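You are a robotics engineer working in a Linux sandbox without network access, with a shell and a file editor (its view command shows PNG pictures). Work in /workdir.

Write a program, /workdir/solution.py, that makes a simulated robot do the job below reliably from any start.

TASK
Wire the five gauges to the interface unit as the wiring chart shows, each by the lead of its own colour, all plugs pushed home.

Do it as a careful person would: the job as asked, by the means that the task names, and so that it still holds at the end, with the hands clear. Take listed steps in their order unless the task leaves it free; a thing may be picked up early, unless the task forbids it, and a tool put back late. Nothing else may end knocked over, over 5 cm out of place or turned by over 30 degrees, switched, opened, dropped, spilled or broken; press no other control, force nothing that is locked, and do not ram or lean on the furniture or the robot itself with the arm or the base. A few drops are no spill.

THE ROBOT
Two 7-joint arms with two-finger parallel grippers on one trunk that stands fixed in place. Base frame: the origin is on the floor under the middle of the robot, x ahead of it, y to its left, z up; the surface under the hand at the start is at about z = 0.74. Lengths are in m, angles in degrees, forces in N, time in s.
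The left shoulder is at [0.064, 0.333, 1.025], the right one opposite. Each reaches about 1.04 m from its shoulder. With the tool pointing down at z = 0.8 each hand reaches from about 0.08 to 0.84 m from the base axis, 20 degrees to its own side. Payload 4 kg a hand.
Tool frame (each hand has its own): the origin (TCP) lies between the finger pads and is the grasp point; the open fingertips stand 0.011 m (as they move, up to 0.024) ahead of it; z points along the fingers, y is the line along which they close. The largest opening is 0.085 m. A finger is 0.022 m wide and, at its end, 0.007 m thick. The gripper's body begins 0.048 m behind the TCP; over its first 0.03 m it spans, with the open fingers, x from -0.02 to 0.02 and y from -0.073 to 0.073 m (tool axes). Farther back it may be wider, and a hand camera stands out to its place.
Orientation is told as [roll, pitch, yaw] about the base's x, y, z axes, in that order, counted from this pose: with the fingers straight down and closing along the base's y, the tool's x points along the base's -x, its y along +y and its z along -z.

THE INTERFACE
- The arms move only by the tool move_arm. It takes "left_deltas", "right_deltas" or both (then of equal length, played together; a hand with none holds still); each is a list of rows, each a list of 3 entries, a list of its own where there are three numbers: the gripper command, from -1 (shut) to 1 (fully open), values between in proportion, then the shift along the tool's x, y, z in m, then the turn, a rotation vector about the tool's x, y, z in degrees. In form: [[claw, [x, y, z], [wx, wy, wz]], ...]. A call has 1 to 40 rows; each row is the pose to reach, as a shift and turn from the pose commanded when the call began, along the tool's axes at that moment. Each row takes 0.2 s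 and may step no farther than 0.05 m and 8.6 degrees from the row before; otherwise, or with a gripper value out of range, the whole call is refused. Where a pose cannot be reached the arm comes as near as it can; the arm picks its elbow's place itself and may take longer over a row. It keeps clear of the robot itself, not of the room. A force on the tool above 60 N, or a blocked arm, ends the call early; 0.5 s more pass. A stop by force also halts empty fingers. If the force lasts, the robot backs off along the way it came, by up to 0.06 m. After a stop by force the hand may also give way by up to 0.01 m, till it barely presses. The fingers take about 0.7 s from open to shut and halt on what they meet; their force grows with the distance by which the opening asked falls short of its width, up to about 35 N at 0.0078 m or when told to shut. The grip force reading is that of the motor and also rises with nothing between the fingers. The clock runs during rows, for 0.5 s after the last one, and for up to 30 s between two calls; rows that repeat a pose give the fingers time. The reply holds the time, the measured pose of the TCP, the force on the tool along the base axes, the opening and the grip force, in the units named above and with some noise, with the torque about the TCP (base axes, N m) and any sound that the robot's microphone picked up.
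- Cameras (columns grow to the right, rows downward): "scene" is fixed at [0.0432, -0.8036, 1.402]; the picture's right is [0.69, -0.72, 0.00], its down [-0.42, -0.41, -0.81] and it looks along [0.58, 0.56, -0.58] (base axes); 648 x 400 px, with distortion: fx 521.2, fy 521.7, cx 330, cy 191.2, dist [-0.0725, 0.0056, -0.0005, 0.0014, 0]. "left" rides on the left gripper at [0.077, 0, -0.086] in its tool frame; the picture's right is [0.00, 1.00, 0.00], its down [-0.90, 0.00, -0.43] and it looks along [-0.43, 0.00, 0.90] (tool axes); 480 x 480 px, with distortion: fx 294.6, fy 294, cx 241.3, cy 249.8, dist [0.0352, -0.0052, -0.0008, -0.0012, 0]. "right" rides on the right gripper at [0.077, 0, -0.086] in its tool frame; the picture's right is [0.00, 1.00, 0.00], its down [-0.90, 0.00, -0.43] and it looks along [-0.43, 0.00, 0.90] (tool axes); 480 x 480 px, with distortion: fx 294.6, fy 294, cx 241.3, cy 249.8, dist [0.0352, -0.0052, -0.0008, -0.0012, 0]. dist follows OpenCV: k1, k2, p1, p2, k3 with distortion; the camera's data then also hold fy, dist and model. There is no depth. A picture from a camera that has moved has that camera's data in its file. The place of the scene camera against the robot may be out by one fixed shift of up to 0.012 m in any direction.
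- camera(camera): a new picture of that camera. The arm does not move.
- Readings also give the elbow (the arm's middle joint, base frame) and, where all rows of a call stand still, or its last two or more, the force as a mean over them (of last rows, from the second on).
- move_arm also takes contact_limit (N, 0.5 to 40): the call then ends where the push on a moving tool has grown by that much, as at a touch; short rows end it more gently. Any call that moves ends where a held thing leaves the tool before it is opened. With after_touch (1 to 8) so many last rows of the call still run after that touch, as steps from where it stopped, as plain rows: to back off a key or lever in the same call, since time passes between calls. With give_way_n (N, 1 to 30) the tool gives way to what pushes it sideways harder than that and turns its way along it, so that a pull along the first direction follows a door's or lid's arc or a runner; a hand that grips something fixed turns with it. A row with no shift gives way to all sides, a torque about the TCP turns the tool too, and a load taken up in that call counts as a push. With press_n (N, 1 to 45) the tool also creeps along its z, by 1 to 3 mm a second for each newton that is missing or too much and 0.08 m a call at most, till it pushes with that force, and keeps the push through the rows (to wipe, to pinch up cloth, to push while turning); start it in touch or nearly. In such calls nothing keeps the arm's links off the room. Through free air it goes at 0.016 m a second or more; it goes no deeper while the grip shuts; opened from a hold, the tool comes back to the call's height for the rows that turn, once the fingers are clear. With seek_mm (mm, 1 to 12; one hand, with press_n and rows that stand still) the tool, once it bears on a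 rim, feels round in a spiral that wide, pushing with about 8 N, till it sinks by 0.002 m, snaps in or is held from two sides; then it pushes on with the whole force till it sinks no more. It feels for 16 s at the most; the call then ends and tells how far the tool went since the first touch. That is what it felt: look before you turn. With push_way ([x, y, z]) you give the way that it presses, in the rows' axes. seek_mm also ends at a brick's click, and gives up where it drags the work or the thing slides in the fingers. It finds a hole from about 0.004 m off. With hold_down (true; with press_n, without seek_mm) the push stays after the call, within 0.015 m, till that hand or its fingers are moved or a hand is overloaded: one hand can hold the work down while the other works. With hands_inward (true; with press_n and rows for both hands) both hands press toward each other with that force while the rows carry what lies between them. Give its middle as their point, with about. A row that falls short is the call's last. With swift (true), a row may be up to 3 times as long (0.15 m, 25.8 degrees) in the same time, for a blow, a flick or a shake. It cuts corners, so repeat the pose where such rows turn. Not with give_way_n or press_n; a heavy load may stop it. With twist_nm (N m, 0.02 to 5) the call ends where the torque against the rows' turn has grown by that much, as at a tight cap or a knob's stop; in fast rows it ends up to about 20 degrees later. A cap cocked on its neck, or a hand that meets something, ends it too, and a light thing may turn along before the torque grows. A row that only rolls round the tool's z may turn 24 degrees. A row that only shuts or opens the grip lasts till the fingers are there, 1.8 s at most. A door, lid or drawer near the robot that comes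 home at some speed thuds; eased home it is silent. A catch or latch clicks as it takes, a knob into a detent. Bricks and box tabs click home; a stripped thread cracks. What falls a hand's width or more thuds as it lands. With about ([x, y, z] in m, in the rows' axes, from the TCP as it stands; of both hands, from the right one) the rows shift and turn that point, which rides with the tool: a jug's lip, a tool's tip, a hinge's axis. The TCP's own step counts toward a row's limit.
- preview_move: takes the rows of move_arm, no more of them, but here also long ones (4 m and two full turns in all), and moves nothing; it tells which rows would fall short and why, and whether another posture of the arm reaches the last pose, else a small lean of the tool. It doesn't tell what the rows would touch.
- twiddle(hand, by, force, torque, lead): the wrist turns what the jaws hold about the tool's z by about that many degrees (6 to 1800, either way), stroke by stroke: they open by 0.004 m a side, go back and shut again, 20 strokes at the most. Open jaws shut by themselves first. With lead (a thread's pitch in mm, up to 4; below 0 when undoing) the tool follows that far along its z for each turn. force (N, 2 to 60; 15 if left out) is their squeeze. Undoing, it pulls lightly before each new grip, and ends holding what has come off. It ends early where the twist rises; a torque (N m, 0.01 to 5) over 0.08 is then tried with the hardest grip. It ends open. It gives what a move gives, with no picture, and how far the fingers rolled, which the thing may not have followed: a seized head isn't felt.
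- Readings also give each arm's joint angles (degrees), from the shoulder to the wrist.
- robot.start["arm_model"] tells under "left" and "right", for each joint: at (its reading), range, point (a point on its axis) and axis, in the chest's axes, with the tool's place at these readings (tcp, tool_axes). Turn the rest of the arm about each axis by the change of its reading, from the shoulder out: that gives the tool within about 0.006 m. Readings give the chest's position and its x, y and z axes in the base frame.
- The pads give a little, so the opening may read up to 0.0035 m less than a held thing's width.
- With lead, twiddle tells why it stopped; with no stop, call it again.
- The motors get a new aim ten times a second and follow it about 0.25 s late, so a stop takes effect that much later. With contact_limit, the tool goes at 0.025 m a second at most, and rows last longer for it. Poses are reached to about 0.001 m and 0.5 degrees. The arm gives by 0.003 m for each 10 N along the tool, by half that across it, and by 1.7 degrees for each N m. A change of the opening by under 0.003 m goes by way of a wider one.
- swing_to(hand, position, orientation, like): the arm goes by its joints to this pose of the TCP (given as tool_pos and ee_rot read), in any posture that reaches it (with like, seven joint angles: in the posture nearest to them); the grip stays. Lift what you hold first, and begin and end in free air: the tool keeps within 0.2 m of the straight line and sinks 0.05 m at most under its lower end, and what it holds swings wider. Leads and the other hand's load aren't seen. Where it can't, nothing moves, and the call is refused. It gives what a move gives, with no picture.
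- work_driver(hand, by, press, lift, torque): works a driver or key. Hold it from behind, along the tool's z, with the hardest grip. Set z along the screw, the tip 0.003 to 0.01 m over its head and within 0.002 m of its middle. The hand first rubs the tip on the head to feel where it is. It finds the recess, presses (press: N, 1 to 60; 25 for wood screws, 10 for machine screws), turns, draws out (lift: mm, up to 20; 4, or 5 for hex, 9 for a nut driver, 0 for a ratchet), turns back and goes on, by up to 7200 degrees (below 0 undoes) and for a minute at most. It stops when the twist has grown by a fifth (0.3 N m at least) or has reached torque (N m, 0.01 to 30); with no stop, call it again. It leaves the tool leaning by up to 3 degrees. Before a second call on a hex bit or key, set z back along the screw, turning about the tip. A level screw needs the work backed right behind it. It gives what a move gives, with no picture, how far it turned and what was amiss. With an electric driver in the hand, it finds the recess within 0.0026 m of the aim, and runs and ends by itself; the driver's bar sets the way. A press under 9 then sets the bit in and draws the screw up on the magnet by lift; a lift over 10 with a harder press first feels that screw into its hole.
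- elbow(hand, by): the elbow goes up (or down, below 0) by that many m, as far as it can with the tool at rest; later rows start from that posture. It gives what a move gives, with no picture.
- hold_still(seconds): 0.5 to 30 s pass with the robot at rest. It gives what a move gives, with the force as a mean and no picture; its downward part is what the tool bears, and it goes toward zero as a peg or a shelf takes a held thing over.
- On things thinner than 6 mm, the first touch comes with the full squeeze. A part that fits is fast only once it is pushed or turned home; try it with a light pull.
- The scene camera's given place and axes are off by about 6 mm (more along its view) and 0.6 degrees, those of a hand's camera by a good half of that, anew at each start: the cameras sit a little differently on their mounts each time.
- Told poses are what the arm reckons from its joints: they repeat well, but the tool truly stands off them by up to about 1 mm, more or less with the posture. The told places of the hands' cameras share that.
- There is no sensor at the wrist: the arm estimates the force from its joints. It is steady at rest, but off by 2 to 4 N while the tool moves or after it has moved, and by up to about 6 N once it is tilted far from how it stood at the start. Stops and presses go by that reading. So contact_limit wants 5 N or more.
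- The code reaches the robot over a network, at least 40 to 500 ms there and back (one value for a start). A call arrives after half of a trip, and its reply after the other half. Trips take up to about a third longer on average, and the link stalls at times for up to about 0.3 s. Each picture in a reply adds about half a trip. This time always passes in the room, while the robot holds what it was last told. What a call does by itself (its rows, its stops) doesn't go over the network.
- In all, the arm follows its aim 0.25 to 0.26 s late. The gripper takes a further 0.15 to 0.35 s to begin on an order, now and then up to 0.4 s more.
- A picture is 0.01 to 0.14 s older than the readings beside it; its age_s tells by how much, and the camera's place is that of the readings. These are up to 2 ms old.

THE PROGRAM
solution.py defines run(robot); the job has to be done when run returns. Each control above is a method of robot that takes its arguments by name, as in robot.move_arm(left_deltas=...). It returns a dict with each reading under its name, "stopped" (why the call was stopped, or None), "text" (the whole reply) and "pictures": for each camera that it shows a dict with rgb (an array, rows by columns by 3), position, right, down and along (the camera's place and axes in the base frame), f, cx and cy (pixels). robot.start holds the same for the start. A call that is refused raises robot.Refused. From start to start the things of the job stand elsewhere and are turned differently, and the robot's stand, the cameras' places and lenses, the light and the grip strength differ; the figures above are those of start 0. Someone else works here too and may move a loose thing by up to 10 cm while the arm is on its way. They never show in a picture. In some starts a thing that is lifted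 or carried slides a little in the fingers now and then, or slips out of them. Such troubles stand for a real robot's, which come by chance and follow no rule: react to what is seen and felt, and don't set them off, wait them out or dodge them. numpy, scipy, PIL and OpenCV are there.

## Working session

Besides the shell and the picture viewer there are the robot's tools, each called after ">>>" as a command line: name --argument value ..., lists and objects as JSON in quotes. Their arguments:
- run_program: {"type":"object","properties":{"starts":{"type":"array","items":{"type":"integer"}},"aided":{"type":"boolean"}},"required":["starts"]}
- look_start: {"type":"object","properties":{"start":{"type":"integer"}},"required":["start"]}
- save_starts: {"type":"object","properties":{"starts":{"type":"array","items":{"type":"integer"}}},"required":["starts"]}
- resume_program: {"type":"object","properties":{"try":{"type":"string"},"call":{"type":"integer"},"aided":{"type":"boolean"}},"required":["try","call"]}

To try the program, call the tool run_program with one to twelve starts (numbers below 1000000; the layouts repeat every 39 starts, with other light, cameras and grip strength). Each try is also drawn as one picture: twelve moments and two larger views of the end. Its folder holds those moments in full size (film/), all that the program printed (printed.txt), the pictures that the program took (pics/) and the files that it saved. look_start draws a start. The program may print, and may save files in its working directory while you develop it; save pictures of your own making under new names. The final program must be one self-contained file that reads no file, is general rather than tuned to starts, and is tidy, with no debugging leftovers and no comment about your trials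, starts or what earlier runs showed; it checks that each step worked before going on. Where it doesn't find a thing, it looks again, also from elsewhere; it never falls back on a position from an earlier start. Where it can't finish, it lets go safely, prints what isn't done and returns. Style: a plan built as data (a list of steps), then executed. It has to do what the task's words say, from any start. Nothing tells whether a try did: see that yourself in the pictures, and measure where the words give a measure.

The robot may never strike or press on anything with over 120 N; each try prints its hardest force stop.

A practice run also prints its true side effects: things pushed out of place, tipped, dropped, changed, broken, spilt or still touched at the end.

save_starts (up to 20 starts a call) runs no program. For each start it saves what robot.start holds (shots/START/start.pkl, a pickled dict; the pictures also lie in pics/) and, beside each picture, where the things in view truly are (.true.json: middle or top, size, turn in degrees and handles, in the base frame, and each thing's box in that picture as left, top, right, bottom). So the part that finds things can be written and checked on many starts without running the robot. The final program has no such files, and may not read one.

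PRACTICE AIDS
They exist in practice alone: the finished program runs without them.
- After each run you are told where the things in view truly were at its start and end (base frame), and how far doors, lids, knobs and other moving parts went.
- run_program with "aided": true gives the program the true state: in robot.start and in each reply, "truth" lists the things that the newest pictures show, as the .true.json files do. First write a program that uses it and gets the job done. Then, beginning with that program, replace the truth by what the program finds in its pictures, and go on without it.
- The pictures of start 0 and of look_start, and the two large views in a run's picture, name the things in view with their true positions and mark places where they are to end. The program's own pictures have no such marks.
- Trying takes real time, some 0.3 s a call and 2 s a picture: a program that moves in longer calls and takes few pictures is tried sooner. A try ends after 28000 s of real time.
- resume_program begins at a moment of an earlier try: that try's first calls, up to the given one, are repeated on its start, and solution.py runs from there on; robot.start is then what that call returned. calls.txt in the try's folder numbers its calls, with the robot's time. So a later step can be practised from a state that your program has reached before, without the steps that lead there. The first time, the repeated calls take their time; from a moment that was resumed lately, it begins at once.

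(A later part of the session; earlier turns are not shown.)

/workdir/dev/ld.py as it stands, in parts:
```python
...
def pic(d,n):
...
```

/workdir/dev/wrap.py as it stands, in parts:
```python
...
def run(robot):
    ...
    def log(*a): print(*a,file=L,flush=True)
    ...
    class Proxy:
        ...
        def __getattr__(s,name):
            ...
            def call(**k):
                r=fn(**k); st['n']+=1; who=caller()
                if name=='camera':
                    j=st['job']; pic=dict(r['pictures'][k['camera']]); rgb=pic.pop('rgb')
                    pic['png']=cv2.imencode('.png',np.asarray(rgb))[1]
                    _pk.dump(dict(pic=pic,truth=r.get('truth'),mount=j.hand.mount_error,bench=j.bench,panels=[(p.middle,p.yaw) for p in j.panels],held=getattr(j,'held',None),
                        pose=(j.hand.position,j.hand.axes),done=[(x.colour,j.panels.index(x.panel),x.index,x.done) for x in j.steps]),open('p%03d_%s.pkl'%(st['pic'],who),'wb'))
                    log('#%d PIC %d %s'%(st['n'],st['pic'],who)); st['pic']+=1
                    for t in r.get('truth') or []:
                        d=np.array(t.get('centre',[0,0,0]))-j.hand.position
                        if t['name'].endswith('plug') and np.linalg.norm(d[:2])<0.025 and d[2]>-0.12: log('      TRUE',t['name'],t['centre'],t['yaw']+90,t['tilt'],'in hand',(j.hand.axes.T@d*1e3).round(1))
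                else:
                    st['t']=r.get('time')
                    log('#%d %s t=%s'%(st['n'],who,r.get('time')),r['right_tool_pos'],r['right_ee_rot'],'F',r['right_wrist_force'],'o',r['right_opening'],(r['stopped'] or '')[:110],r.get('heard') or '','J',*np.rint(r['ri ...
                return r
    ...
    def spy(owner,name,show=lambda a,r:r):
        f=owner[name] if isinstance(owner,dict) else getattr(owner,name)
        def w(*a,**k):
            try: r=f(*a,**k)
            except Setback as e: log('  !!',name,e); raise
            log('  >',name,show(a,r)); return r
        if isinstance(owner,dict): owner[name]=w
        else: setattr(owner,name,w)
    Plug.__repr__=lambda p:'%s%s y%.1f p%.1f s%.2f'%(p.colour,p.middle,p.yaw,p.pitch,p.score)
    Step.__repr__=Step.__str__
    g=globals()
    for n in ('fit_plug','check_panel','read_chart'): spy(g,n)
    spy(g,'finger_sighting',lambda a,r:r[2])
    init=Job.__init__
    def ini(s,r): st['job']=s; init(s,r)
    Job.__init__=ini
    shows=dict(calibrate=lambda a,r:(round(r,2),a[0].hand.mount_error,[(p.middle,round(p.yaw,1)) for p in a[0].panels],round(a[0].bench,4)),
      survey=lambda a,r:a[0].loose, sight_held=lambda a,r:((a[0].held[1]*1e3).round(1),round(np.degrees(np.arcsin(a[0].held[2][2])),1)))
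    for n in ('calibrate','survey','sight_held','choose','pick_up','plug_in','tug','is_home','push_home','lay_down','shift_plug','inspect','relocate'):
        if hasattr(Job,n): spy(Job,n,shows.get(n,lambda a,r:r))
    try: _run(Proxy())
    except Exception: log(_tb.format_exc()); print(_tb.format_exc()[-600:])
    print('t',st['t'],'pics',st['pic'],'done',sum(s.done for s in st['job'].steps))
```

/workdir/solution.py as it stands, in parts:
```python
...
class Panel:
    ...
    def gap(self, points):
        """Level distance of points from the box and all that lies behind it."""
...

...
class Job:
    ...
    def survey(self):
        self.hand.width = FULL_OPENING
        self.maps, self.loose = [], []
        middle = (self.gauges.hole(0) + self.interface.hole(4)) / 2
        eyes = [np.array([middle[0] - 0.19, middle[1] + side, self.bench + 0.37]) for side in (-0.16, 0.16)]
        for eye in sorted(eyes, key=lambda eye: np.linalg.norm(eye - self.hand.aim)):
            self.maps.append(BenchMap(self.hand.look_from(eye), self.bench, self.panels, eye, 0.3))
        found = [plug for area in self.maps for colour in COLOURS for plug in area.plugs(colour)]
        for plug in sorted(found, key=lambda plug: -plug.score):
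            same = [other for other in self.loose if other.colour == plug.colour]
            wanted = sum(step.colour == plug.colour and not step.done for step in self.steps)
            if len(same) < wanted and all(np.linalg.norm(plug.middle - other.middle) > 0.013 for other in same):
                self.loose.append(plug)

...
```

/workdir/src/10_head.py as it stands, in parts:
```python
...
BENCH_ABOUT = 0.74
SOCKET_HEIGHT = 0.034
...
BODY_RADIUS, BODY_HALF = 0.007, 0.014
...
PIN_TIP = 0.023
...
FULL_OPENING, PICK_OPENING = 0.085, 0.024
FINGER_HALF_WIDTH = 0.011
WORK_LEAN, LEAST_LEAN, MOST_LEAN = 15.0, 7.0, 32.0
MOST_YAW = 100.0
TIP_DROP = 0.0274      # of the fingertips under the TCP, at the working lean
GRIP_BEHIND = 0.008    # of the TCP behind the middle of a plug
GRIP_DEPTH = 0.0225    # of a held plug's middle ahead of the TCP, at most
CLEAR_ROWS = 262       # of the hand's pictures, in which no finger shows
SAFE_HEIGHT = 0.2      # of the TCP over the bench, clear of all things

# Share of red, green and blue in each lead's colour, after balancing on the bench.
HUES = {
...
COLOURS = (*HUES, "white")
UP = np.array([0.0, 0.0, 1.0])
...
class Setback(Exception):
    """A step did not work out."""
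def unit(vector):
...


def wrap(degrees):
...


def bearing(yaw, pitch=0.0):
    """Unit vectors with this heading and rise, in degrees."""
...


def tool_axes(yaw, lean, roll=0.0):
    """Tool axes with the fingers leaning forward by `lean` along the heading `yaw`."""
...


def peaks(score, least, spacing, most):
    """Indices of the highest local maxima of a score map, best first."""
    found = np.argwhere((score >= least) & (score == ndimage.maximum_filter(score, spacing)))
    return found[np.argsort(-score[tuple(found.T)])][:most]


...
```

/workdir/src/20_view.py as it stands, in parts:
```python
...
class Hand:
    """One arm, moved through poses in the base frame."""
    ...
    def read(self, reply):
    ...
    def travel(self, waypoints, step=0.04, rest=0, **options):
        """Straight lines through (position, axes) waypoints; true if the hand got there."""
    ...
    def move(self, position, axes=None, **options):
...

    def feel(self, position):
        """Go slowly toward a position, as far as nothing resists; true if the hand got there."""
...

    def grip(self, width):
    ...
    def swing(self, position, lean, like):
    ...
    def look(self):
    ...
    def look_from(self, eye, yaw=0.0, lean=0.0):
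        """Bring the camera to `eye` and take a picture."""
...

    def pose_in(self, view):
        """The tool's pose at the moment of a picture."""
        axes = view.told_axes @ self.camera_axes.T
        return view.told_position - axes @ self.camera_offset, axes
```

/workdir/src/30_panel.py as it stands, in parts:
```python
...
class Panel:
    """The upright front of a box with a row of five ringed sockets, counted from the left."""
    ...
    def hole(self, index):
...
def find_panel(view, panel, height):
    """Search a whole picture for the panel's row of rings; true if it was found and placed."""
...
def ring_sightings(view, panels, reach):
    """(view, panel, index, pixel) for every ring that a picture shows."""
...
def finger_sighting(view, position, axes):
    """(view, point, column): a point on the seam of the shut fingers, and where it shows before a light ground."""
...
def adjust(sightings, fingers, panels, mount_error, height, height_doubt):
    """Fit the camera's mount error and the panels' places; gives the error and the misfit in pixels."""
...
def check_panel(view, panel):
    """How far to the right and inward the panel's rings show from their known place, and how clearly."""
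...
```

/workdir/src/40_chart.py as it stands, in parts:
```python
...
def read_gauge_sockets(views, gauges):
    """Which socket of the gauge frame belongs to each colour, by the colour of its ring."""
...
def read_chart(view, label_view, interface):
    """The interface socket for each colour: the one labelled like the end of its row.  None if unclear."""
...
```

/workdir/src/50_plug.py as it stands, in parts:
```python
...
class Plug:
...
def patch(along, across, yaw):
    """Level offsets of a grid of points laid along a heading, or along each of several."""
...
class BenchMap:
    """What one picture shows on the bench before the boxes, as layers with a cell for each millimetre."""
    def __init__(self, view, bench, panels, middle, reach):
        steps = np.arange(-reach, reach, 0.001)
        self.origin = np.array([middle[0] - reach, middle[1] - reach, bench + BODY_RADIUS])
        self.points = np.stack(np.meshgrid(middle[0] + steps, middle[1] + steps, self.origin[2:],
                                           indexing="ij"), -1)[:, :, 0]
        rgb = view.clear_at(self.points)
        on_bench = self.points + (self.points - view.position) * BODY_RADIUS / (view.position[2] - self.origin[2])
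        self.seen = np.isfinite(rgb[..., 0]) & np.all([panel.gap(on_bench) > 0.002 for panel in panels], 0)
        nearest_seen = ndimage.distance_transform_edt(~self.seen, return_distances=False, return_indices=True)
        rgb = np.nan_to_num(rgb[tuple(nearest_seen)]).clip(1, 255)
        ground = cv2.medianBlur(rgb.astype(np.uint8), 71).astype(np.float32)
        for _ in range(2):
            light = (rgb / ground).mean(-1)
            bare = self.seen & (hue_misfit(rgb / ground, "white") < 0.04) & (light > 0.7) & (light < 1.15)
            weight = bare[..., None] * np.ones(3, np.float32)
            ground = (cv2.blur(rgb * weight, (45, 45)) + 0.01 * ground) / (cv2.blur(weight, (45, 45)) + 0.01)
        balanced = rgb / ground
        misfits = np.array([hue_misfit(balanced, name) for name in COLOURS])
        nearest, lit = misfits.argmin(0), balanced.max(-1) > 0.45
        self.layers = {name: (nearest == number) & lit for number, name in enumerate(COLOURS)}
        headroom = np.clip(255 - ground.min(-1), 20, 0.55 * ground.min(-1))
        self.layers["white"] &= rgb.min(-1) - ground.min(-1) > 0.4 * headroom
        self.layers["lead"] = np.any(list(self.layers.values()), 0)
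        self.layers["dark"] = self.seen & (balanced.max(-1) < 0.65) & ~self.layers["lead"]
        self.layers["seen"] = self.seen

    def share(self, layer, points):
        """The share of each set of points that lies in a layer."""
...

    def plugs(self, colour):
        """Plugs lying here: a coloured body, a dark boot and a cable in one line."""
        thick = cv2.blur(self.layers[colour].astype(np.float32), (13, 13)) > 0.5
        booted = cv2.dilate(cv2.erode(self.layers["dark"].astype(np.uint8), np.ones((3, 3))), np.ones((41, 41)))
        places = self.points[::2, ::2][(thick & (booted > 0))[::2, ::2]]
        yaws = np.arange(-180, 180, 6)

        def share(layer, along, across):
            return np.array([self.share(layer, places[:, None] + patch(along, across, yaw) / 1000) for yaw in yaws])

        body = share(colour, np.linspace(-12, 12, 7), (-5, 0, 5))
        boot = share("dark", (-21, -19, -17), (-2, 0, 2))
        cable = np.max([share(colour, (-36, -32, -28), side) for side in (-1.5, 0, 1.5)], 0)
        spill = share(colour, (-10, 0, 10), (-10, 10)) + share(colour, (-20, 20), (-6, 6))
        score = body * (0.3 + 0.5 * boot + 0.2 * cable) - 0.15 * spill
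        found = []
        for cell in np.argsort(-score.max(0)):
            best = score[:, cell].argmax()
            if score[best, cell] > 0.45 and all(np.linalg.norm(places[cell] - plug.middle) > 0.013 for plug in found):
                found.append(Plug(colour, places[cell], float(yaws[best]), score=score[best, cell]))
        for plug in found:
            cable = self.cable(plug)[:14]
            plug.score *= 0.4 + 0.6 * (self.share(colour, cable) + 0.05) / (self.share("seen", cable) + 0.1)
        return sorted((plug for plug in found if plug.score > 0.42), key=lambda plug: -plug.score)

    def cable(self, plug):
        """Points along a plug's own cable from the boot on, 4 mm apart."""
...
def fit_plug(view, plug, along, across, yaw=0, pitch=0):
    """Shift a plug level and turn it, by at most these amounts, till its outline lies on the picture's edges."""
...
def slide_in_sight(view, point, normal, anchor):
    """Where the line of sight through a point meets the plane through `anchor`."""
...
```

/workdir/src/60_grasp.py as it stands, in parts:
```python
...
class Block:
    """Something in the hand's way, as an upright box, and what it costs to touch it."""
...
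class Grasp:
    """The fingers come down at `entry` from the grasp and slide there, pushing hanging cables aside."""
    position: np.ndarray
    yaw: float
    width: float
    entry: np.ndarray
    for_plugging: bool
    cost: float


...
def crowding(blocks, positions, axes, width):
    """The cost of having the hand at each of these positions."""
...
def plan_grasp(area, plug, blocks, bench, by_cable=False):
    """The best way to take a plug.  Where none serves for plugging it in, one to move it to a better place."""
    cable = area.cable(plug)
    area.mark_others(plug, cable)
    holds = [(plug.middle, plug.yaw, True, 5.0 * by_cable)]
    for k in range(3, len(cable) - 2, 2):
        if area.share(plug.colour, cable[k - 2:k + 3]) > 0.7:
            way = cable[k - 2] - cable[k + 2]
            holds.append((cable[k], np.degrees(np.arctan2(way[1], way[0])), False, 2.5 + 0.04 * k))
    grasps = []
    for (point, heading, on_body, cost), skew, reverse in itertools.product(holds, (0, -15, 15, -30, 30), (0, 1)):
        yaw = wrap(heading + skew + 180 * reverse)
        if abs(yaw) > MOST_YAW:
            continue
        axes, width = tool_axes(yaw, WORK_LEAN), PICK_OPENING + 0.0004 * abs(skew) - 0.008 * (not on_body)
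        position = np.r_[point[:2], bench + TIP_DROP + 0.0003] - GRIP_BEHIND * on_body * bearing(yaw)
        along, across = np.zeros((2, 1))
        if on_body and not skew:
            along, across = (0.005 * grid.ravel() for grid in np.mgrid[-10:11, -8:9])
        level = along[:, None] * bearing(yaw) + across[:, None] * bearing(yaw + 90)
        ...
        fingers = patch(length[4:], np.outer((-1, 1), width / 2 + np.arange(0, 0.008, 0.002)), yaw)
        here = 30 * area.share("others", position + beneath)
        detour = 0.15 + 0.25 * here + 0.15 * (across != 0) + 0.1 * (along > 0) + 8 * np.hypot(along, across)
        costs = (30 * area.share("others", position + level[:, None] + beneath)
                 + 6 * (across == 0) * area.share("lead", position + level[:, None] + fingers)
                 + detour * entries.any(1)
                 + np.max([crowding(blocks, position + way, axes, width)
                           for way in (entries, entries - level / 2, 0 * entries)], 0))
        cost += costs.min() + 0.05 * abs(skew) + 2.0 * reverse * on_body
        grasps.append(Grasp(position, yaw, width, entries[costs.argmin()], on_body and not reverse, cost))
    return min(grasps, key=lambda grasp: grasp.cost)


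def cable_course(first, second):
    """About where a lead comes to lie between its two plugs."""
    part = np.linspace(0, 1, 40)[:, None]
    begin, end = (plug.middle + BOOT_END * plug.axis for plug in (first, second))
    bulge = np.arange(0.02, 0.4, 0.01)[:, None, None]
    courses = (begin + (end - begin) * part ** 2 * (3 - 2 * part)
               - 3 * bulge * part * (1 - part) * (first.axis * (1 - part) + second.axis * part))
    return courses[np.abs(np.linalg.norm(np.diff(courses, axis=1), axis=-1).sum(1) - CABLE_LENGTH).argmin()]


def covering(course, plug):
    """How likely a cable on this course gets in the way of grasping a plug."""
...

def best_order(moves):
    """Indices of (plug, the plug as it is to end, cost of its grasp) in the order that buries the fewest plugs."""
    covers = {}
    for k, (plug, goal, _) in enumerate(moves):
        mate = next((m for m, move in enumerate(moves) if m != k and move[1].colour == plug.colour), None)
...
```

```bash
cd /workdir && python3 - <<'EOF'
s=open('src/10_head.py').read()
s=s.replace('''# Share of red''','''SHOULDER, ARM_LENGTH, HAND_LENGTH = np.array([0.064, -0.333, 1.025]), 0.72, 0.305

# Share of red''').replace('all things\n\nSHOULDER','all things\nSHOULDER')
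s=s.replace('''def peaks(''','''def heading(vector):
    return float(np.degrees(np.arctan2(vector[1], vector[0])))


def in_reach(position, axes):
    return np.linalg.norm(position - HAND_LENGTH * axes[:, 2] - SHOULDER) < ARM_LENGTH


def peaks(''')
open('src/10_head.py','w').write(s)

s=open('src/20_view.py').read()
s=s.replace('''    def pose_in(self, view):''','''    def look_down(self, target, height, tilt, lean):
        """Look at a point from `tilt` degrees before its plumb line, or more slantwise if that is out of reach."""
        for more in range(0, 31, 3):
            eye = target + height * np.array([-np.tan(np.radians(tilt + more)), 0, 1])
            axes = tool_axes(0, lean + more)
            if in_reach(eye - axes @ self.camera_offset, axes):
                break
        return self.look_from(eye, 0, lean + more)

    def pose_in(self, view):''')
open('src/20_view.py','w').write(s)

s=open('src/60_grasp.py').read()
s=s.replace('''            way = cable[k - 2] - cable[k + 2]
            holds.append((cable[k], np.degrees(np.arctan2(way[1], way[0])), False, 2.5 + 0.04 * k))''','''            holds.append((cable[k], heading(cable[k - 2] - cable[k + 2]), False, 2.5 + 0.04 * k))''')
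s=s.replace("for (point, heading, on_body, cost), skew","for (point, course, on_body, cost), skew").replace("wrap(heading + skew","wrap(course + skew")
s=s.replace("2.0 * reverse * on_body\n","2.0 * reverse * on_body + 9 * (not in_reach(position, axes))\n")
s=s.replace("    for_plugging: bool\n","    on_body: bool\n    reverse: bool\n").replace("on_body and not reverse, cost","on_body, bool(reverse), cost")
s=s.replace('''def cable_course(''','''def plan_shift(area, plug, blocks, panels, position, axes, pulling):
    """The level shift of the hand that brings the plug it holds to the freest place nearby."""
    shifts = (np.array([0.03, 0.045, 0.06, 0.08])[:, None, None] * bearing(np.arange(0, 360, 15))).reshape(-1, 3)
    places = plug.middle + shifts
    around = places[:, None] + patch(np.arange(-0.035, 0.026, 0.002), np.arange(-0.024, 0.025, 0.002), plug.yaw * pulling)
    gaps = np.min([panel.gap(places) for panel in panels], 0)
    costs = (30 * area.share("others", around) + 3 * (1 - area.share("seen", around))
             + 60 * (np.abs(gaps - 0.14) - 0.06).clip(0) + 3 * pulling * (unit(shifts) @ plug.axis + 0.7).clip(0)
             + crowding(blocks, position + shifts, axes, PICK_OPENING)
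             + crowding(blocks, position + shifts / 3, axes, 2 * BODY_RADIUS))
    return shifts[costs.argmin()]


# ---------------------------------------------------------------- in what order

@dataclass(eq=False)
class Socket:
    """A socket, the colour of the lead that belongs in it, and how far the work on it has come."""
    colour: str
    panel: Panel
    index: int
    plug: Plug = None   # the loose plug that is meant for it
    cost: float = 0.0   # of grasping that plug
    tries: int = 0
    filled: bool = False
    checked: bool = False

    @property
    def goal(self):
        return Plug(self.colour, self.panel.hole(self.index) - BODY_HALF * self.panel.inward, self.panel.yaw)

    def __str__(self):
        return f"{self.colour} plug in socket {self.index + 1} of the {self.panel.name}"


def cable_course(''')
s=s[:s.index("def best_order")]+'''def best_order(sockets):
    """The sockets that have a loose plug, in the order in which the fewest plugs get buried or dragged about."""
    waiting = tuple(socket for socket in sockets if socket.plug)
    mates = {one: other for one, other in itertools.permutations(sockets, 2) if one.colour == other.colour}

    @functools.lru_cache(None)
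    def harms(socket, mate_is_loose):
        mate, goal = mates[socket], socket.goal
        course = cable_course(goal, mate.plug)[:18] if mate_is_loose else cable_course(goal, mate.goal)
        harm = {other: covering(course, other.plug) for other in waiting}
        if mate_is_loose:
            span = mate.plug.middle - goal.middle
            crossed = span @ (mate.goal.middle - goal.middle) < 0
            harm[mate] += 0.4 * crossed + np.clip(np.linalg.norm(span) / 0.1 - 3, 0, 1.5)
        return harm

    @functools.lru_cache(None)
    def finish(left):
        options = []
        for socket in left:
            rest = tuple(other for other in left if other is not socket)
            cost, order = finish(rest)
            cost += sum(harms(socket, mates[socket] in rest)[other] for other in rest)
            options.append((cost + socket.cost * 0.7 ** (len(waiting) - len(left)), [socket, *order]))
        return min(options, key=lambda option: option[0], default=(0.0, []))

    return finish(waiting)[1]


'''
open('src/60_grasp.py','w').write(s)
EOF
cat > src/70_job.py <<'EOF'
# ---------------------------------------------------------------- the job

@dataclass
class Step:
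    """An entry of a plan: the name of an action of the job, and what it acts on."""
    action: str
    subjects: tuple = ()


PREPARATION = [Step("make_room"), Step("sight_fingers"), Step("find_boxes"), Step("read_wiring"), Step("feel_bench")]
MOST_TRIES, MOST_PLANS = 9, 45


class Job:
    def __init__(self, robot):
        self.hand, self.idle_hand = Hand(robot, "right"), Hand(robot, "left")
        self.troubles = (Setback, robot.Refused)
        self.gauges = Panel("gauge frame", 0.055, 0.0121, False, 0.28, ((0.0, 0.062), (0.03, 0.16)))
        self.interface = Panel("interface unit", 0.041, 0.011, True, 0.212, ((0.0, 0.072),))
        self.panels = (self.gauges, self.interface)
        self.bench, self.bench_doubt = BENCH_ABOUT, 0.01
        self.sightings, self.fingers, self.close_views = [], None, {}
        self.sockets = []
        self.held = None   # colour, middle and axis of the plug in the fingers, in the tool's axes

    def execute(self, plan):
        """Work off a list of steps up to the first that fails; gives the steps that are left."""
        for number, step in enumerate(plan):
            try:
                getattr(self, step.action)(*step.subjects)
            except self.troubles as trouble:
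                print(step.action, *step.subjects, "-", trouble)
                self.recover()
                return plan[number:]
        return []

    def recover(self):
        """Lay down whatever is held and lift the hand clear."""
        for action in (self.lay_down, self.let_go, self.rise):
            try:
                action()
            except self.troubles as trouble:
                print(action.__name__, "-", trouble)

    # ------------------------------------------------------------ preparation

    def make_room(self):
        self.idle_hand.move([0.33, 0.30, 1.10], tool_axes(20, 0))
        self.keep_posture()

    def keep_posture(self):
        """Have the wrist bent the way that leaves it room to turn to both sides."""
        if self.hand.joints[5] > 0:
            self.hand.move([0.52, -0.35, 1.02], tool_axes(0, 50))
            self.hand.swing([0.52, -0.35, 1.02], 50, like=[-76, 31, -96, 133, -76, -35, -93])

    def sight_fingers(self):
        self.hand.grip(0.0)
        view = self.hand.look()
        self.fingers = finger_sighting(view, *self.hand.pose_in(view))

    def calibrate(self):
        self.hand.mount_error, misfit = adjust(self.sightings, self.fingers, self.panels, self.hand.mount_error,
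                                               self.bench + SOCKET_HEIGHT, self.bench_doubt)
        return misfit

    def find_boxes(self):
        """Find both rows of sockets, then measure them, and the camera's mount, from several sides."""
        hand, missing = self.hand, list(self.panels)
        hand.width = FULL_OPENING
        self.sightings = []
        for eye in ((0.31, -0.35, 1.04), (0.31, -0.15, 1.04), (0.31, -0.55, 1.04), (0.22, -0.35, 1.08)):
            if missing:
                view = hand.look_from(eye, 0, 35)
                found = [panel for panel in missing if find_panel(view, panel, self.bench + SOCKET_HEIGHT)]
                self.sightings += ring_sightings(view, found, 0.006)
                missing = [panel for panel in missing if panel not in found]
        if missing:
            raise Setback(f"the {missing[0].name} was not found")
        for panel, turn, lean, distance in ((self.gauges, 0, 15, 0.25), (self.gauges, -35, 35, 0.24),
                                            (self.gauges, 35, 35, 0.24), (self.interface, 35, 35, 0.24),
                                            (self.interface, -35, 35, 0.24), (self.interface, 0, 20, 0.2)):
            yaw = panel.yaw + turn
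            view = hand.look_from(panel.middle - distance * bearing(yaw, lean - 73), yaw, lean)
            self.close_views[panel, turn] = view
            self.sightings += ring_sightings(view, self.panels, 0.013)
            misfit = self.calibrate()
        if misfit > 0.8:
            raise Setback("the pictures of the sockets disagree")

    def read_wiring(self):
        box = self.interface
        for back, aside, lean in ((0.14, 0.0, 50), (0.13, 0.06, 58), (0.13, -0.06, 58), (0.22, 0.0, 55)):
            view = self.hand.look_from(box.middle - back * box.inward + aside * box.right + 0.23 * UP, 0, lean)
            channels = read_chart(view, self.close_views[box, 0], box)
            if channels:
                gauges = read_gauge_sockets([self.close_views[self.gauges, turn] for turn in (-35, 0, 35)], self.gauges)
                self.sockets = [Socket(colour, panel, places[colour]) for colour in COLOURS
                                for panel, places in ((self.gauges, gauges), (box, channels))]
                return
        raise Setback("the chart could not be read")

    def feel_bench(self):
        """Touch a bare spot of the bench to learn how low the fingers can go."""
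        hand, area = self.hand, self.map_bench(0.0, 0.0)
        gaps = np.min([panel.gap(area.points) for panel in self.panels], 0)
        room = ndimage.distance_transform_edt(area.seen & ~area.layers["lead"] & ~area.layers["dark"] & (gaps > 0.03))
        merit = room.clip(0, 30) - 50 * np.abs(gaps - 0.1) - 20 * np.abs(area.points[..., 1] - hand.aim[1])
        spot = area.points.reshape(-1, 3)[merit.argmax()]
        hand.width = 2 * BODY_RADIUS
        hand.move([*spot[:2], self.bench + TIP_DROP + 0.022], tool_axes(0, WORK_LEAN), rest=1)
        hand.feel(hand.aim - 0.045 * UP)
        hand.move(hand.aim - 0.002 * UP, rest=2, touching=True)
        felt = hand.position[2] - TIP_DROP
        self.rise()
        if abs(felt + SOCKET_HEIGHT - self.gauges.middle[2]) > 0.008:
            raise Setback("the bench was not felt where the sockets show it")
        self.bench, self.bench_doubt = felt, 0.0003
        self.calibrate()

    # ------------------------------------------------------------ planning

    def map_bench(self, aside, back):
        self.keep_posture()
        self.hand.width = FULL_OPENING
        middle = (self.gauges.hole(0) + self.interface.hole(4)) / 2 + (-0.17 - back, aside, -SOCKET_HEIGHT)
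        return BenchMap(self.hand.look_down(middle, 0.36, 3, 0), self.bench, self.panels, middle, 0.3)

    def loose_plugs(self, area, colours):
        """The plugs on a map but for those that sit in their sockets."""
        seated = [slide_in_sight(area.view, socket.goal.middle, UP, area.origin)
                  for socket in self.sockets if socket.filled]
        return [plug for colour in colours for plug in area.plugs(colour)
                if all(np.linalg.norm(plug.middle - place) > 0.011 for place in seated)]

    def blocks(self, loose=()):
        blocks = [Block(panel.middle + (setback + 0.1) * panel.inward, panel.yaw, 0.1, panel.width / 2,
                        self.bench + height, 8.0) for panel in self.panels for setback, height in panel.tiers]
        plugs = [(socket.goal, 3.0) for socket in self.sockets if socket.filled] + [(plug, 0.5) for plug in loose]
        return blocks + [Block(plug.middle - 0.003 * plug.axis, plug.yaw, 0.02, BODY_RADIUS,
                               plug.middle[2] + BODY_RADIUS - 0.001, cost) for plug, cost in plugs]

    def size_up(self, area, plug):
        """A plug of a map, measured more closely, and how to grasp it."""
        others = [other for other in self.loose_plugs(area, COLOURS) if other is not plug and other.score > 0.7]
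        plug = fit_plug(area.view, plug, along=0.006, across=0.004, yaw=14)
        return plug, plan_grasp(area, plug, self.blocks(others), self.bench)

    def survey(self):
        """Find the loose plugs and give each empty socket the one that lies on its side."""
        empty = {colour: [socket for socket in self.sockets if socket.colour == colour and not socket.filled]
                 for colour in COLOURS}
        seen, found = [], {}
        for number, place in enumerate(((0.16, 0), (-0.16, 0), (-0.33, 0.03), (0, 0.1), (0.33, 0.03))):
            area = self.map_bench(*place)
            seen += [(plug, area) for plug in self.loose_plugs(area, COLOURS)]
            seen.sort(key=lambda pair: 0.3 * abs(pair[0].middle[1] - pair[1].view.position[1]) - pair[0].score)
            found = {colour: [] for colour in COLOURS}
            for plug, area in seen:
                same = found[plug.colour]
                if len(same) < len(empty[plug.colour]) and all(
                        np.linalg.norm(plug.middle - other.middle) > 0.012 for other, _ in same):
                    same.append((plug, area))
            if number and all(sum(plug.score > 0.7 for plug, _ in found[colour]) == len(empty[colour])
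                              for colour in COLOURS):
                break
        for socket in self.sockets:
            socket.plug = None
        for colour in COLOURS:
            ways = [[np.sum((plug.middle - socket.goal.middle) ** 2) for socket in empty[colour]]
                    for plug, _ in found[colour]]
            for row, column in zip(*optimize.linear_sum_assignment(ways)) if ways else ():
                (plug, area), socket = found[colour][row], empty[colour][column]
                if socket.tries < MOST_TRIES:
                    socket.plug, grasp = self.size_up(area, plug)
                    socket.cost = grasp.cost

    def plan(self):
        """The steps that remain: the connections in their best order, then a check of every plug."""
        if not all(socket.filled or socket.tries >= MOST_TRIES for socket in self.sockets):
            self.survey()
        waiting = best_order(self.sockets)
        in_a_row = sorted(self.sockets, key=lambda socket: socket.goal.middle[1])
        return ([Step("connect", (socket,)) for socket in waiting]
                + [Step("inspect", (socket,)) for socket in in_a_row if waiting or not socket.checked])

    # ------------------------------------------------------------ handling a plug

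    def rise(self):
        if self.hand.aim[2] < self.bench + SAFE_HEIGHT - 0.005:
            self.hand.move([self.hand.aim[0] - 0.01, self.hand.aim[1], self.bench + SAFE_HEIGHT])

    def let_go(self):
        if self.hand.width == 0:
            self.hand.grip(self.hand.opening + 0.01)
        self.held = None

    def connect(self, socket):
        """Take the plug that is meant for a socket and push it home."""
        hand, expected = self.hand, socket.plug
        socket.plug = None
        self.rise()
        self.keep_posture()
        area = BenchMap(hand.look_down(expected.middle, 0.275, 7, 4), self.bench, self.panels, expected.middle, 0.15)
        near = [plug for plug in self.loose_plugs(area, [socket.colour])
                if np.linalg.norm(plug.middle - expected.middle) < 0.025]
        if not near:
            raise Setback("the plug is no longer where it lay")
        plug, grasp = self.size_up(area, min(near, key=lambda plug: np.linalg.norm(plug.middle - expected.middle) / 0.05 - plug.score))
        socket.tries += 1
        for other in self.sockets:
            other.checked = False
        self.pick_up(plug, grasp)
        if not self.fit_for(socket):
            self.set_aside(area, plug, grasp.on_body)
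            raise Setback("the plug had to be moved to a better place first")
        self.carry(socket)
        self.insert(socket)
        self.inspect(socket)

    def pick_up(self, plug, grasp):
        hand, axes, position = self.hand, tool_axes(grasp.yaw, WORK_LEAN), grasp.position
        hand.width = grasp.width
        hand.move(position + 0.16 * UP - (0.015, 0, 0), axes)
        hand.move(position + 0.06 * UP, rest=1)
        upright = grasp.on_body and not grasp.reverse
        if upright:
            close = fit_plug(hand.look(), plug, along=0.007, across=0.005, yaw=8)
            if close.score < 0.2:
                raise Setback("the plug is no longer where it lay")
            position = position + close.middle - plug.middle
            axes = tool_axes(grasp.yaw + wrap(close.yaw - plug.yaw), WORK_LEAN)
            plug = close
        entry, over = position + grasp.entry, position + grasp.entry * UP
        hand.move([*entry[:2], position[2] + 0.05], axes, rest=1)
        hand.feel(entry)
        if grasp.entry.any():
            hand.feel(over)
            hand.feel(position)
        hand.grip(0.0)
        if hand.opening < 0.0008:
            raise Setback("the fingers closed on nothing")
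        if upright and abs(hand.opening - 2 * BODY_RADIUS) < 0.0015:
            self.held = plug.colour, hand.axes.T @ (plug.middle - hand.position), hand.axes.T @ bearing(grasp.yaw)
            self.sight_held()
        if grasp.entry.any():
            hand.move(hand.aim + 0.004 * UP, touching=True)
            hand.move(hand.aim + entry - over, step=0.01, touching=True)

    def held_plug(self, position, axes):
        colour, middle, axis = self.held
        axis = unit(axes @ (axis * (1, 0, 1)))
        return Plug(colour, position + axes @ (middle * (1, 0, 1)), heading(axis), np.degrees(np.arcsin(axis[2])))

    def sight_held(self):
        """Measure how the plug sits in the fingers; gives the picture."""
        view = self.hand.look()
        position, axes = self.hand.pose_in(view)
        plug = self.held_plug(position, axes)
        plug.middle = slide_in_sight(view, plug.middle, axes[:, 2], position + GRIP_DEPTH * axes[:, 2])
        plug = fit_plug(view, plug, along=0.008, across=0.0015, pitch=25)
        if plug.score > 0.3:
            self.held = plug.colour, axes.T @ (plug.middle - position), axes.T @ plug.axis
        return view

    def home_pose(self, socket):
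        """The pose of the hand when the plug that it holds is home."""
        _, middle, axis = self.held
        axes = tool_axes(socket.panel.yaw, np.clip(np.degrees(np.arcsin(axis[2])), LEAST_LEAN, MOST_LEAN))
        return socket.goal.middle + PIN_TIP * socket.goal.axis - axes @ ((middle + PIN_TIP * axis) * (1, 0, 1)), axes

    def fit_for(self, socket):
        """Whether the plug sits so that it can go home before the fingers meet the box."""
        if self.held is None:
            return False
        position, axes = self.home_pose(socket)
        fingertip = position + axes @ (-FINGER_HALF_WIDTH, 0, 0.025)
        return socket.panel.gap(fingertip) > 0.0015 and abs((axes @ self.held[2])[2]) < 0.1

    def set_aside(self, area, plug, on_body):
        """Bring what is held to a free place and lower it, turned toward the sockets if it is held by its body."""
        hand = self.hand
        low = np.r_[hand.aim[:2], self.bench + TIP_DROP + 0.001]
        shift = plan_shift(area, plug, self.blocks(), self.panels, low, hand.aim_axes, pulling=not on_body)
        yaw = np.clip(heading(hand.aim_axes[:, 2]) - plug.yaw * on_body, -MOST_YAW, MOST_YAW)
        axes = tool_axes(yaw, WORK_LEAN)
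        self.held = None
        hand.move(hand.aim + shift + 0.008 * UP, step=0.012)
        if crowding(self.blocks(), np.array([low + shift]), axes, PICK_OPENING)[0] == 0:
            hand.move(hand.aim, axes)
        hand.feel(low + shift)
        self.let_go()

    def lay_down(self):
        if self.held is None or self.hand.opening < BODY_RADIUS:
            return
        hand = self.hand
        back = max(0.0, 0.1 - min(panel.gap(hand.aim) for panel in self.panels))
        hand.move(hand.aim - (back / 3, 0, 0), step=0.01)
        hand.move([hand.aim[0] - back * 2 / 3, hand.aim[1], self.bench + 0.1], step=0.02, rest=1)
        plug = self.held_plug(hand.position, hand.axes)
        area = BenchMap(hand.look(), self.bench, self.panels, plug.middle, 0.15)
        area.layers["others"] = area.layers["lead"] & ~area.layers[plug.colour]
        self.set_aside(area, plug, on_body=True)

    def carry(self, socket):
        """Carry the plug over the other leads to its socket, and look at both once more."""
        hand, panel = self.hand, socket.panel
        home, axes = self.home_pose(socket)
        over = home + 0.042 * UP
        lifted = np.r_[hand.aim[:2], over[2]]
        clear = lifted - max(0.0, 0.08 - (over - lifted) @ panel.inward) * panel.inward
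        way = [(lifted, hand.aim_axes), (clear, hand.aim_axes),
               (over - 0.08 * panel.inward, axes), (over - 0.022 * panel.inward, axes)]
        if not hand.travel(way, step=0.02, rest=2) or hand.opening < 0.011:
            raise Setback("the plug was lost or caught on the way")
        view = self.sight_held()
        (right, inward), score = check_panel(view, panel)
        if not self.fit_for(socket):
            raise Setback("the plug has slid too far in the fingers")

    def push(self, home, inward):
        """Push the held plug toward home till it bears hard; true if it snapped in or went all the way."""
        hand, free = self.hand, self.hand.force
        aim, snapped = home - 0.003 * inward, False
        for _ in range(7):
            hand.move(aim, step=0.002, rest=1, touching=True)
            snapped = snapped or "snap" in hand.heard
            short, force = (home - hand.position) @ inward, (free - hand.force) @ inward
            enough = 14 if snapped or short < -0.001 else 10.5 if short > 0.008 else 21
            if force > enough:
                break
            aim = aim + inward * np.clip((min(enough, 16) + 3 - force) / 1800, 0.003, 0.008)
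        hand.move(hand.position, step=0.004, touching=True)
        return snapped or short < 0.0015

    def insert(self, socket):
        """Push the plug home; where the pin misses the hole, feel for it above and below."""
        hand, inward = self.hand, socket.panel.inward
        home, axes = self.home_pose(socket)
        rises = [0.0, 0.0025, -0.0025, 0.005, -0.005, 0.0075]
        while rises:
            aim = home + rises.pop(0) * UP
            hand.move(aim - 0.019 * inward, axes, step=0.01, rest=2)
            if self.push(aim, inward):
                socket.filled = True
                self.let_go()
                return
            early = (aim - hand.position) @ inward - (PIN_TIP - BODY_HALF)
            hand.move(aim - 0.019 * inward, step=0.005)
            if len(rises) == 5:
                rises.sort(key=lambda rise: abs(rise - 1.5 * early))
        raise Setback("the pin did not find the hole")

    # ------------------------------------------------------------ checking

    def grip_pose(self, socket):
        axes = tool_axes(socket.panel.yaw, WORK_LEAN)
        return socket.goal.middle - GRIP_BEHIND * socket.panel.inward + (TIP_DROP - BODY_RADIUS) * UP, axes

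    def standing_out(self, socket, turn=0):
        """How far a socket's plug is seen to stand out from home; None if none is seen there."""
        hand = self.hand
        position = self.grip_pose(socket)[0] + 0.065 * UP - 0.012 * socket.panel.inward
        hand.width = PICK_OPENING
        if hand.aim[2] < position[2] - 0.03:
            hand.move([*hand.aim[:2], position[2] - 0.03])
        hand.move(position, tool_axes(socket.panel.yaw + turn, WORK_LEAN), rest=2)
        view = hand.look()
        (right, inward), _ = check_panel(view, socket.panel)
        plug = fit_plug(view, socket.goal, along=0.009, across=0.004, yaw=8)
        if plug.score < 0.25:
            return None
        return (socket.goal.middle - plug.middle) @ socket.panel.inward + inward

    def inspect(self, socket):
        """See that a plug is home; in doubt, feel for it with the fingers and push it."""
        hand, inward = self.hand, socket.panel.inward
        out = self.standing_out(socket)
        if out is None or out > 0.001:
            home, axes = self.grip_pose(socket)
            position = home - (0.002 if out is None else out) * inward
            hand.move(position + 0.04 * UP, axes, rest=1)
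            hand.feel(position)
            hand.grip(0.0)
            if abs(hand.opening - 2 * BODY_RADIUS) > 0.005:
                socket.filled, socket.checked = False, True
                raise Setback("the socket is empty")
            self.push(home, inward)
            self.let_go()
            self.standing_out(socket)
        socket.filled = socket.checked = True


def run(robot):
    job = Job(robot)
    plan = PREPARATION
    for _ in range(3):
        plan = job.execute(plan)
    if plan:
        print("Not done: no gauge is wired.")
        return
    for _ in range(MOST_PLANS):
        plan = job.plan()
        if not plan:
            break
        job.execute(plan)
        job.rise()
    job.hand.move(job.hand.aim + (-0.12, 0, 0.05))
    for socket in job.sockets:
        if not (socket.filled and socket.checked):
            print("Not done:", socket)
EOF
python3 - <<'EOF'
s=open('/workdir/src/50_plug.py').read()
s=s.replace('''        steps = np.arange(-reach, reach, 0.001)
''','''        self.view = view
        steps = np.arange(-reach, reach, 0.001)
''')
s=s.replace('''        self.layers["seen"] = self.seen
''','''        self.layers["seen"] = self.seen
        self.plugs = {colour: self.find_plugs(colour) for colour in COLOURS}
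''').replace("def plugs(self, colour):","def find_plugs(self, colour):")
open('/workdir/src/50_plug.py','w').write(s)
s=open('/workdir/src/70_job.py').read().replace("area.plugs(colour)","area.plugs[colour]")
open('/workdir/src/70_job.py','w').write(s)
s=open('/workdir/dev/wrap.py').read()
s=s.replace("x.done) for x in j.steps","x.filled) for x in j.sockets").replace("sum(s.done for s in st['job'].steps)","sum(s.filled and s.checked for s in st['job'].sockets)")
s=s.replace("Step.__repr__=Step.__str__","Socket.__repr__=lambda s:s.colour[0]+s.panel.name[0].upper()\n    Grasp.__repr__=lambda g:'GRASP%s y%.0f w%.3f e%s body%d rev%d c%.2f'%(g.position,g.yaw,g.width,(np.array([bearing(g.yaw),bearing(g.yaw+90)])@g.entry*1e3).round(),g.on_body,g.reverse,g.cost)")
s=s.replace("survey=lambda a,r:a[0].loose, sight_held=lambda a,r:((a","survey=lambda a,r:[(s,s.plug,round(s.cost,1)) for s in a[0].sockets if s.plug], plan=lambda a,r:[x.subjects[0] for x in r if x.action=='connect'], sight_held=lambda a,r:a[0].held and ((a")
s=s.replace("'choose','pick_up','plug_in','tug','is_home','push_home','lay_down','shift_plug','inspect','relocate'","'plan','size_up','push','standing_out','fit_for','set_aside','connect','inspect'")
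s=s.replace("for n in ('fit_plug','check_panel','read_chart')","for n in ('fit_plug','check_panel','read_chart','plan_shift')")
s=s.replace("""            try: r=f(*a,**k)""","""            if name in ('connect','inspect'): log('==',name,repr(a[1]))
            try: r=f(*a,**k)""")
s=s.replace("""            log('  >',name,show(a,r)); return r
""","""            if not (name in ('fit_plug','size_up') and 'survey' in [x.name for x in _tb.extract_stack()]): log('  >',name,show(a,r))
            return r
        w.__name__=name
""")
open('/workdir/dev/wrap.py','w').write(s)
EOF
cd /workdir; ./mk.sh; cat > dev/t_plan.py <<'EOF'
exec(open('/workdir/dev/ld.py').read())
def job_of(s):
    j=Job.__new__(Job); j.gauges,j.interface=j.panels=(s['G'],s['I']); j.bench=s['bench']
    j.sockets=[Socket(c,j.panels[p],i,filled=f) for c,p,i,f in s['done']]; return j
if __name__=='__main__':
  for d,ns in (('009_start0',(11,12)),('009_start3',(11,12)),('009_start8',(11,12)),('009_start8',(35,36)),('009_start3',(43,44))):
    S=[pic(d,n) for n in ns]; j=job_of(S[0]); it=itertools.cycle(S)
    def mb(*a):
        v=next(it)['v']; return BenchMap(v,j.bench,j.panels,v.position+[.02,0,0],0.3)
    j.map_bench=mb; t=time.time(); P=j.plan()
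    print(round(time.time()-t,1),[(x.subjects[0].colour,x.subjects[0].panel.name[0],round(float(x.subjects[0].cost),2)) for x in P if x.action=='connect'])
EOF
python3 dev/t_plan.py
```

```text
1272 solution.py
2.6 [('green', 'i', 0.0), ('blue', 'i', 0.0), ('white', 'i', 0.0), ('red', 'i', 0.0), ('white', 'g', 0.0), ('yellow', 'g', 0.0), ('yellow', 'i', 0.0), ('red', 'g', 0.0), ('green', 'g', 0.0), ('blue', 'g', 0.0)]
2.6 [('green', 'i', 0.0), ('red', 'i', 0.29), ('white', 'g', 0.0), ('white', 'i', 0.0), ('blue', 'i', 0.3), ('yellow', 'g', 1.01), ('yellow', 'i', 1.85), ('green', 'g', 0.0), ('red', 'g', 0.0), ('blue', 'g', 0.0)]
2.7 [('green', 'g', 0.0), ('green', 'i', 0.0), ('blue', 'i', 0.0), ('red', 'i', 1.43), ('red', 'g', 0.0), ('blue', 'g', 0.0), ('white', 'i', 0.0), ('white', 'g', 0.0), ('yellow', 'g', 0.0), ('yellow', 'i', 0.0)]
2.1 [('red', 'i', 0.0), ('yellow', 'g', 0.0), ('red', 'g', 0.0), ('blue', 'g', 0.0), ('blue', 'i', 0.0), ('yellow', 'i', 0.0), ('green', 'g', 1.31)]
1.8 [('red', 'i', 0.0), ('blue', 'i', 0.23), ('yellow', 'g', 1.04), ('yellow', 'i', 0.64), ('red', 'g', 0.56), ('blue', 'g', 0.0)]
```

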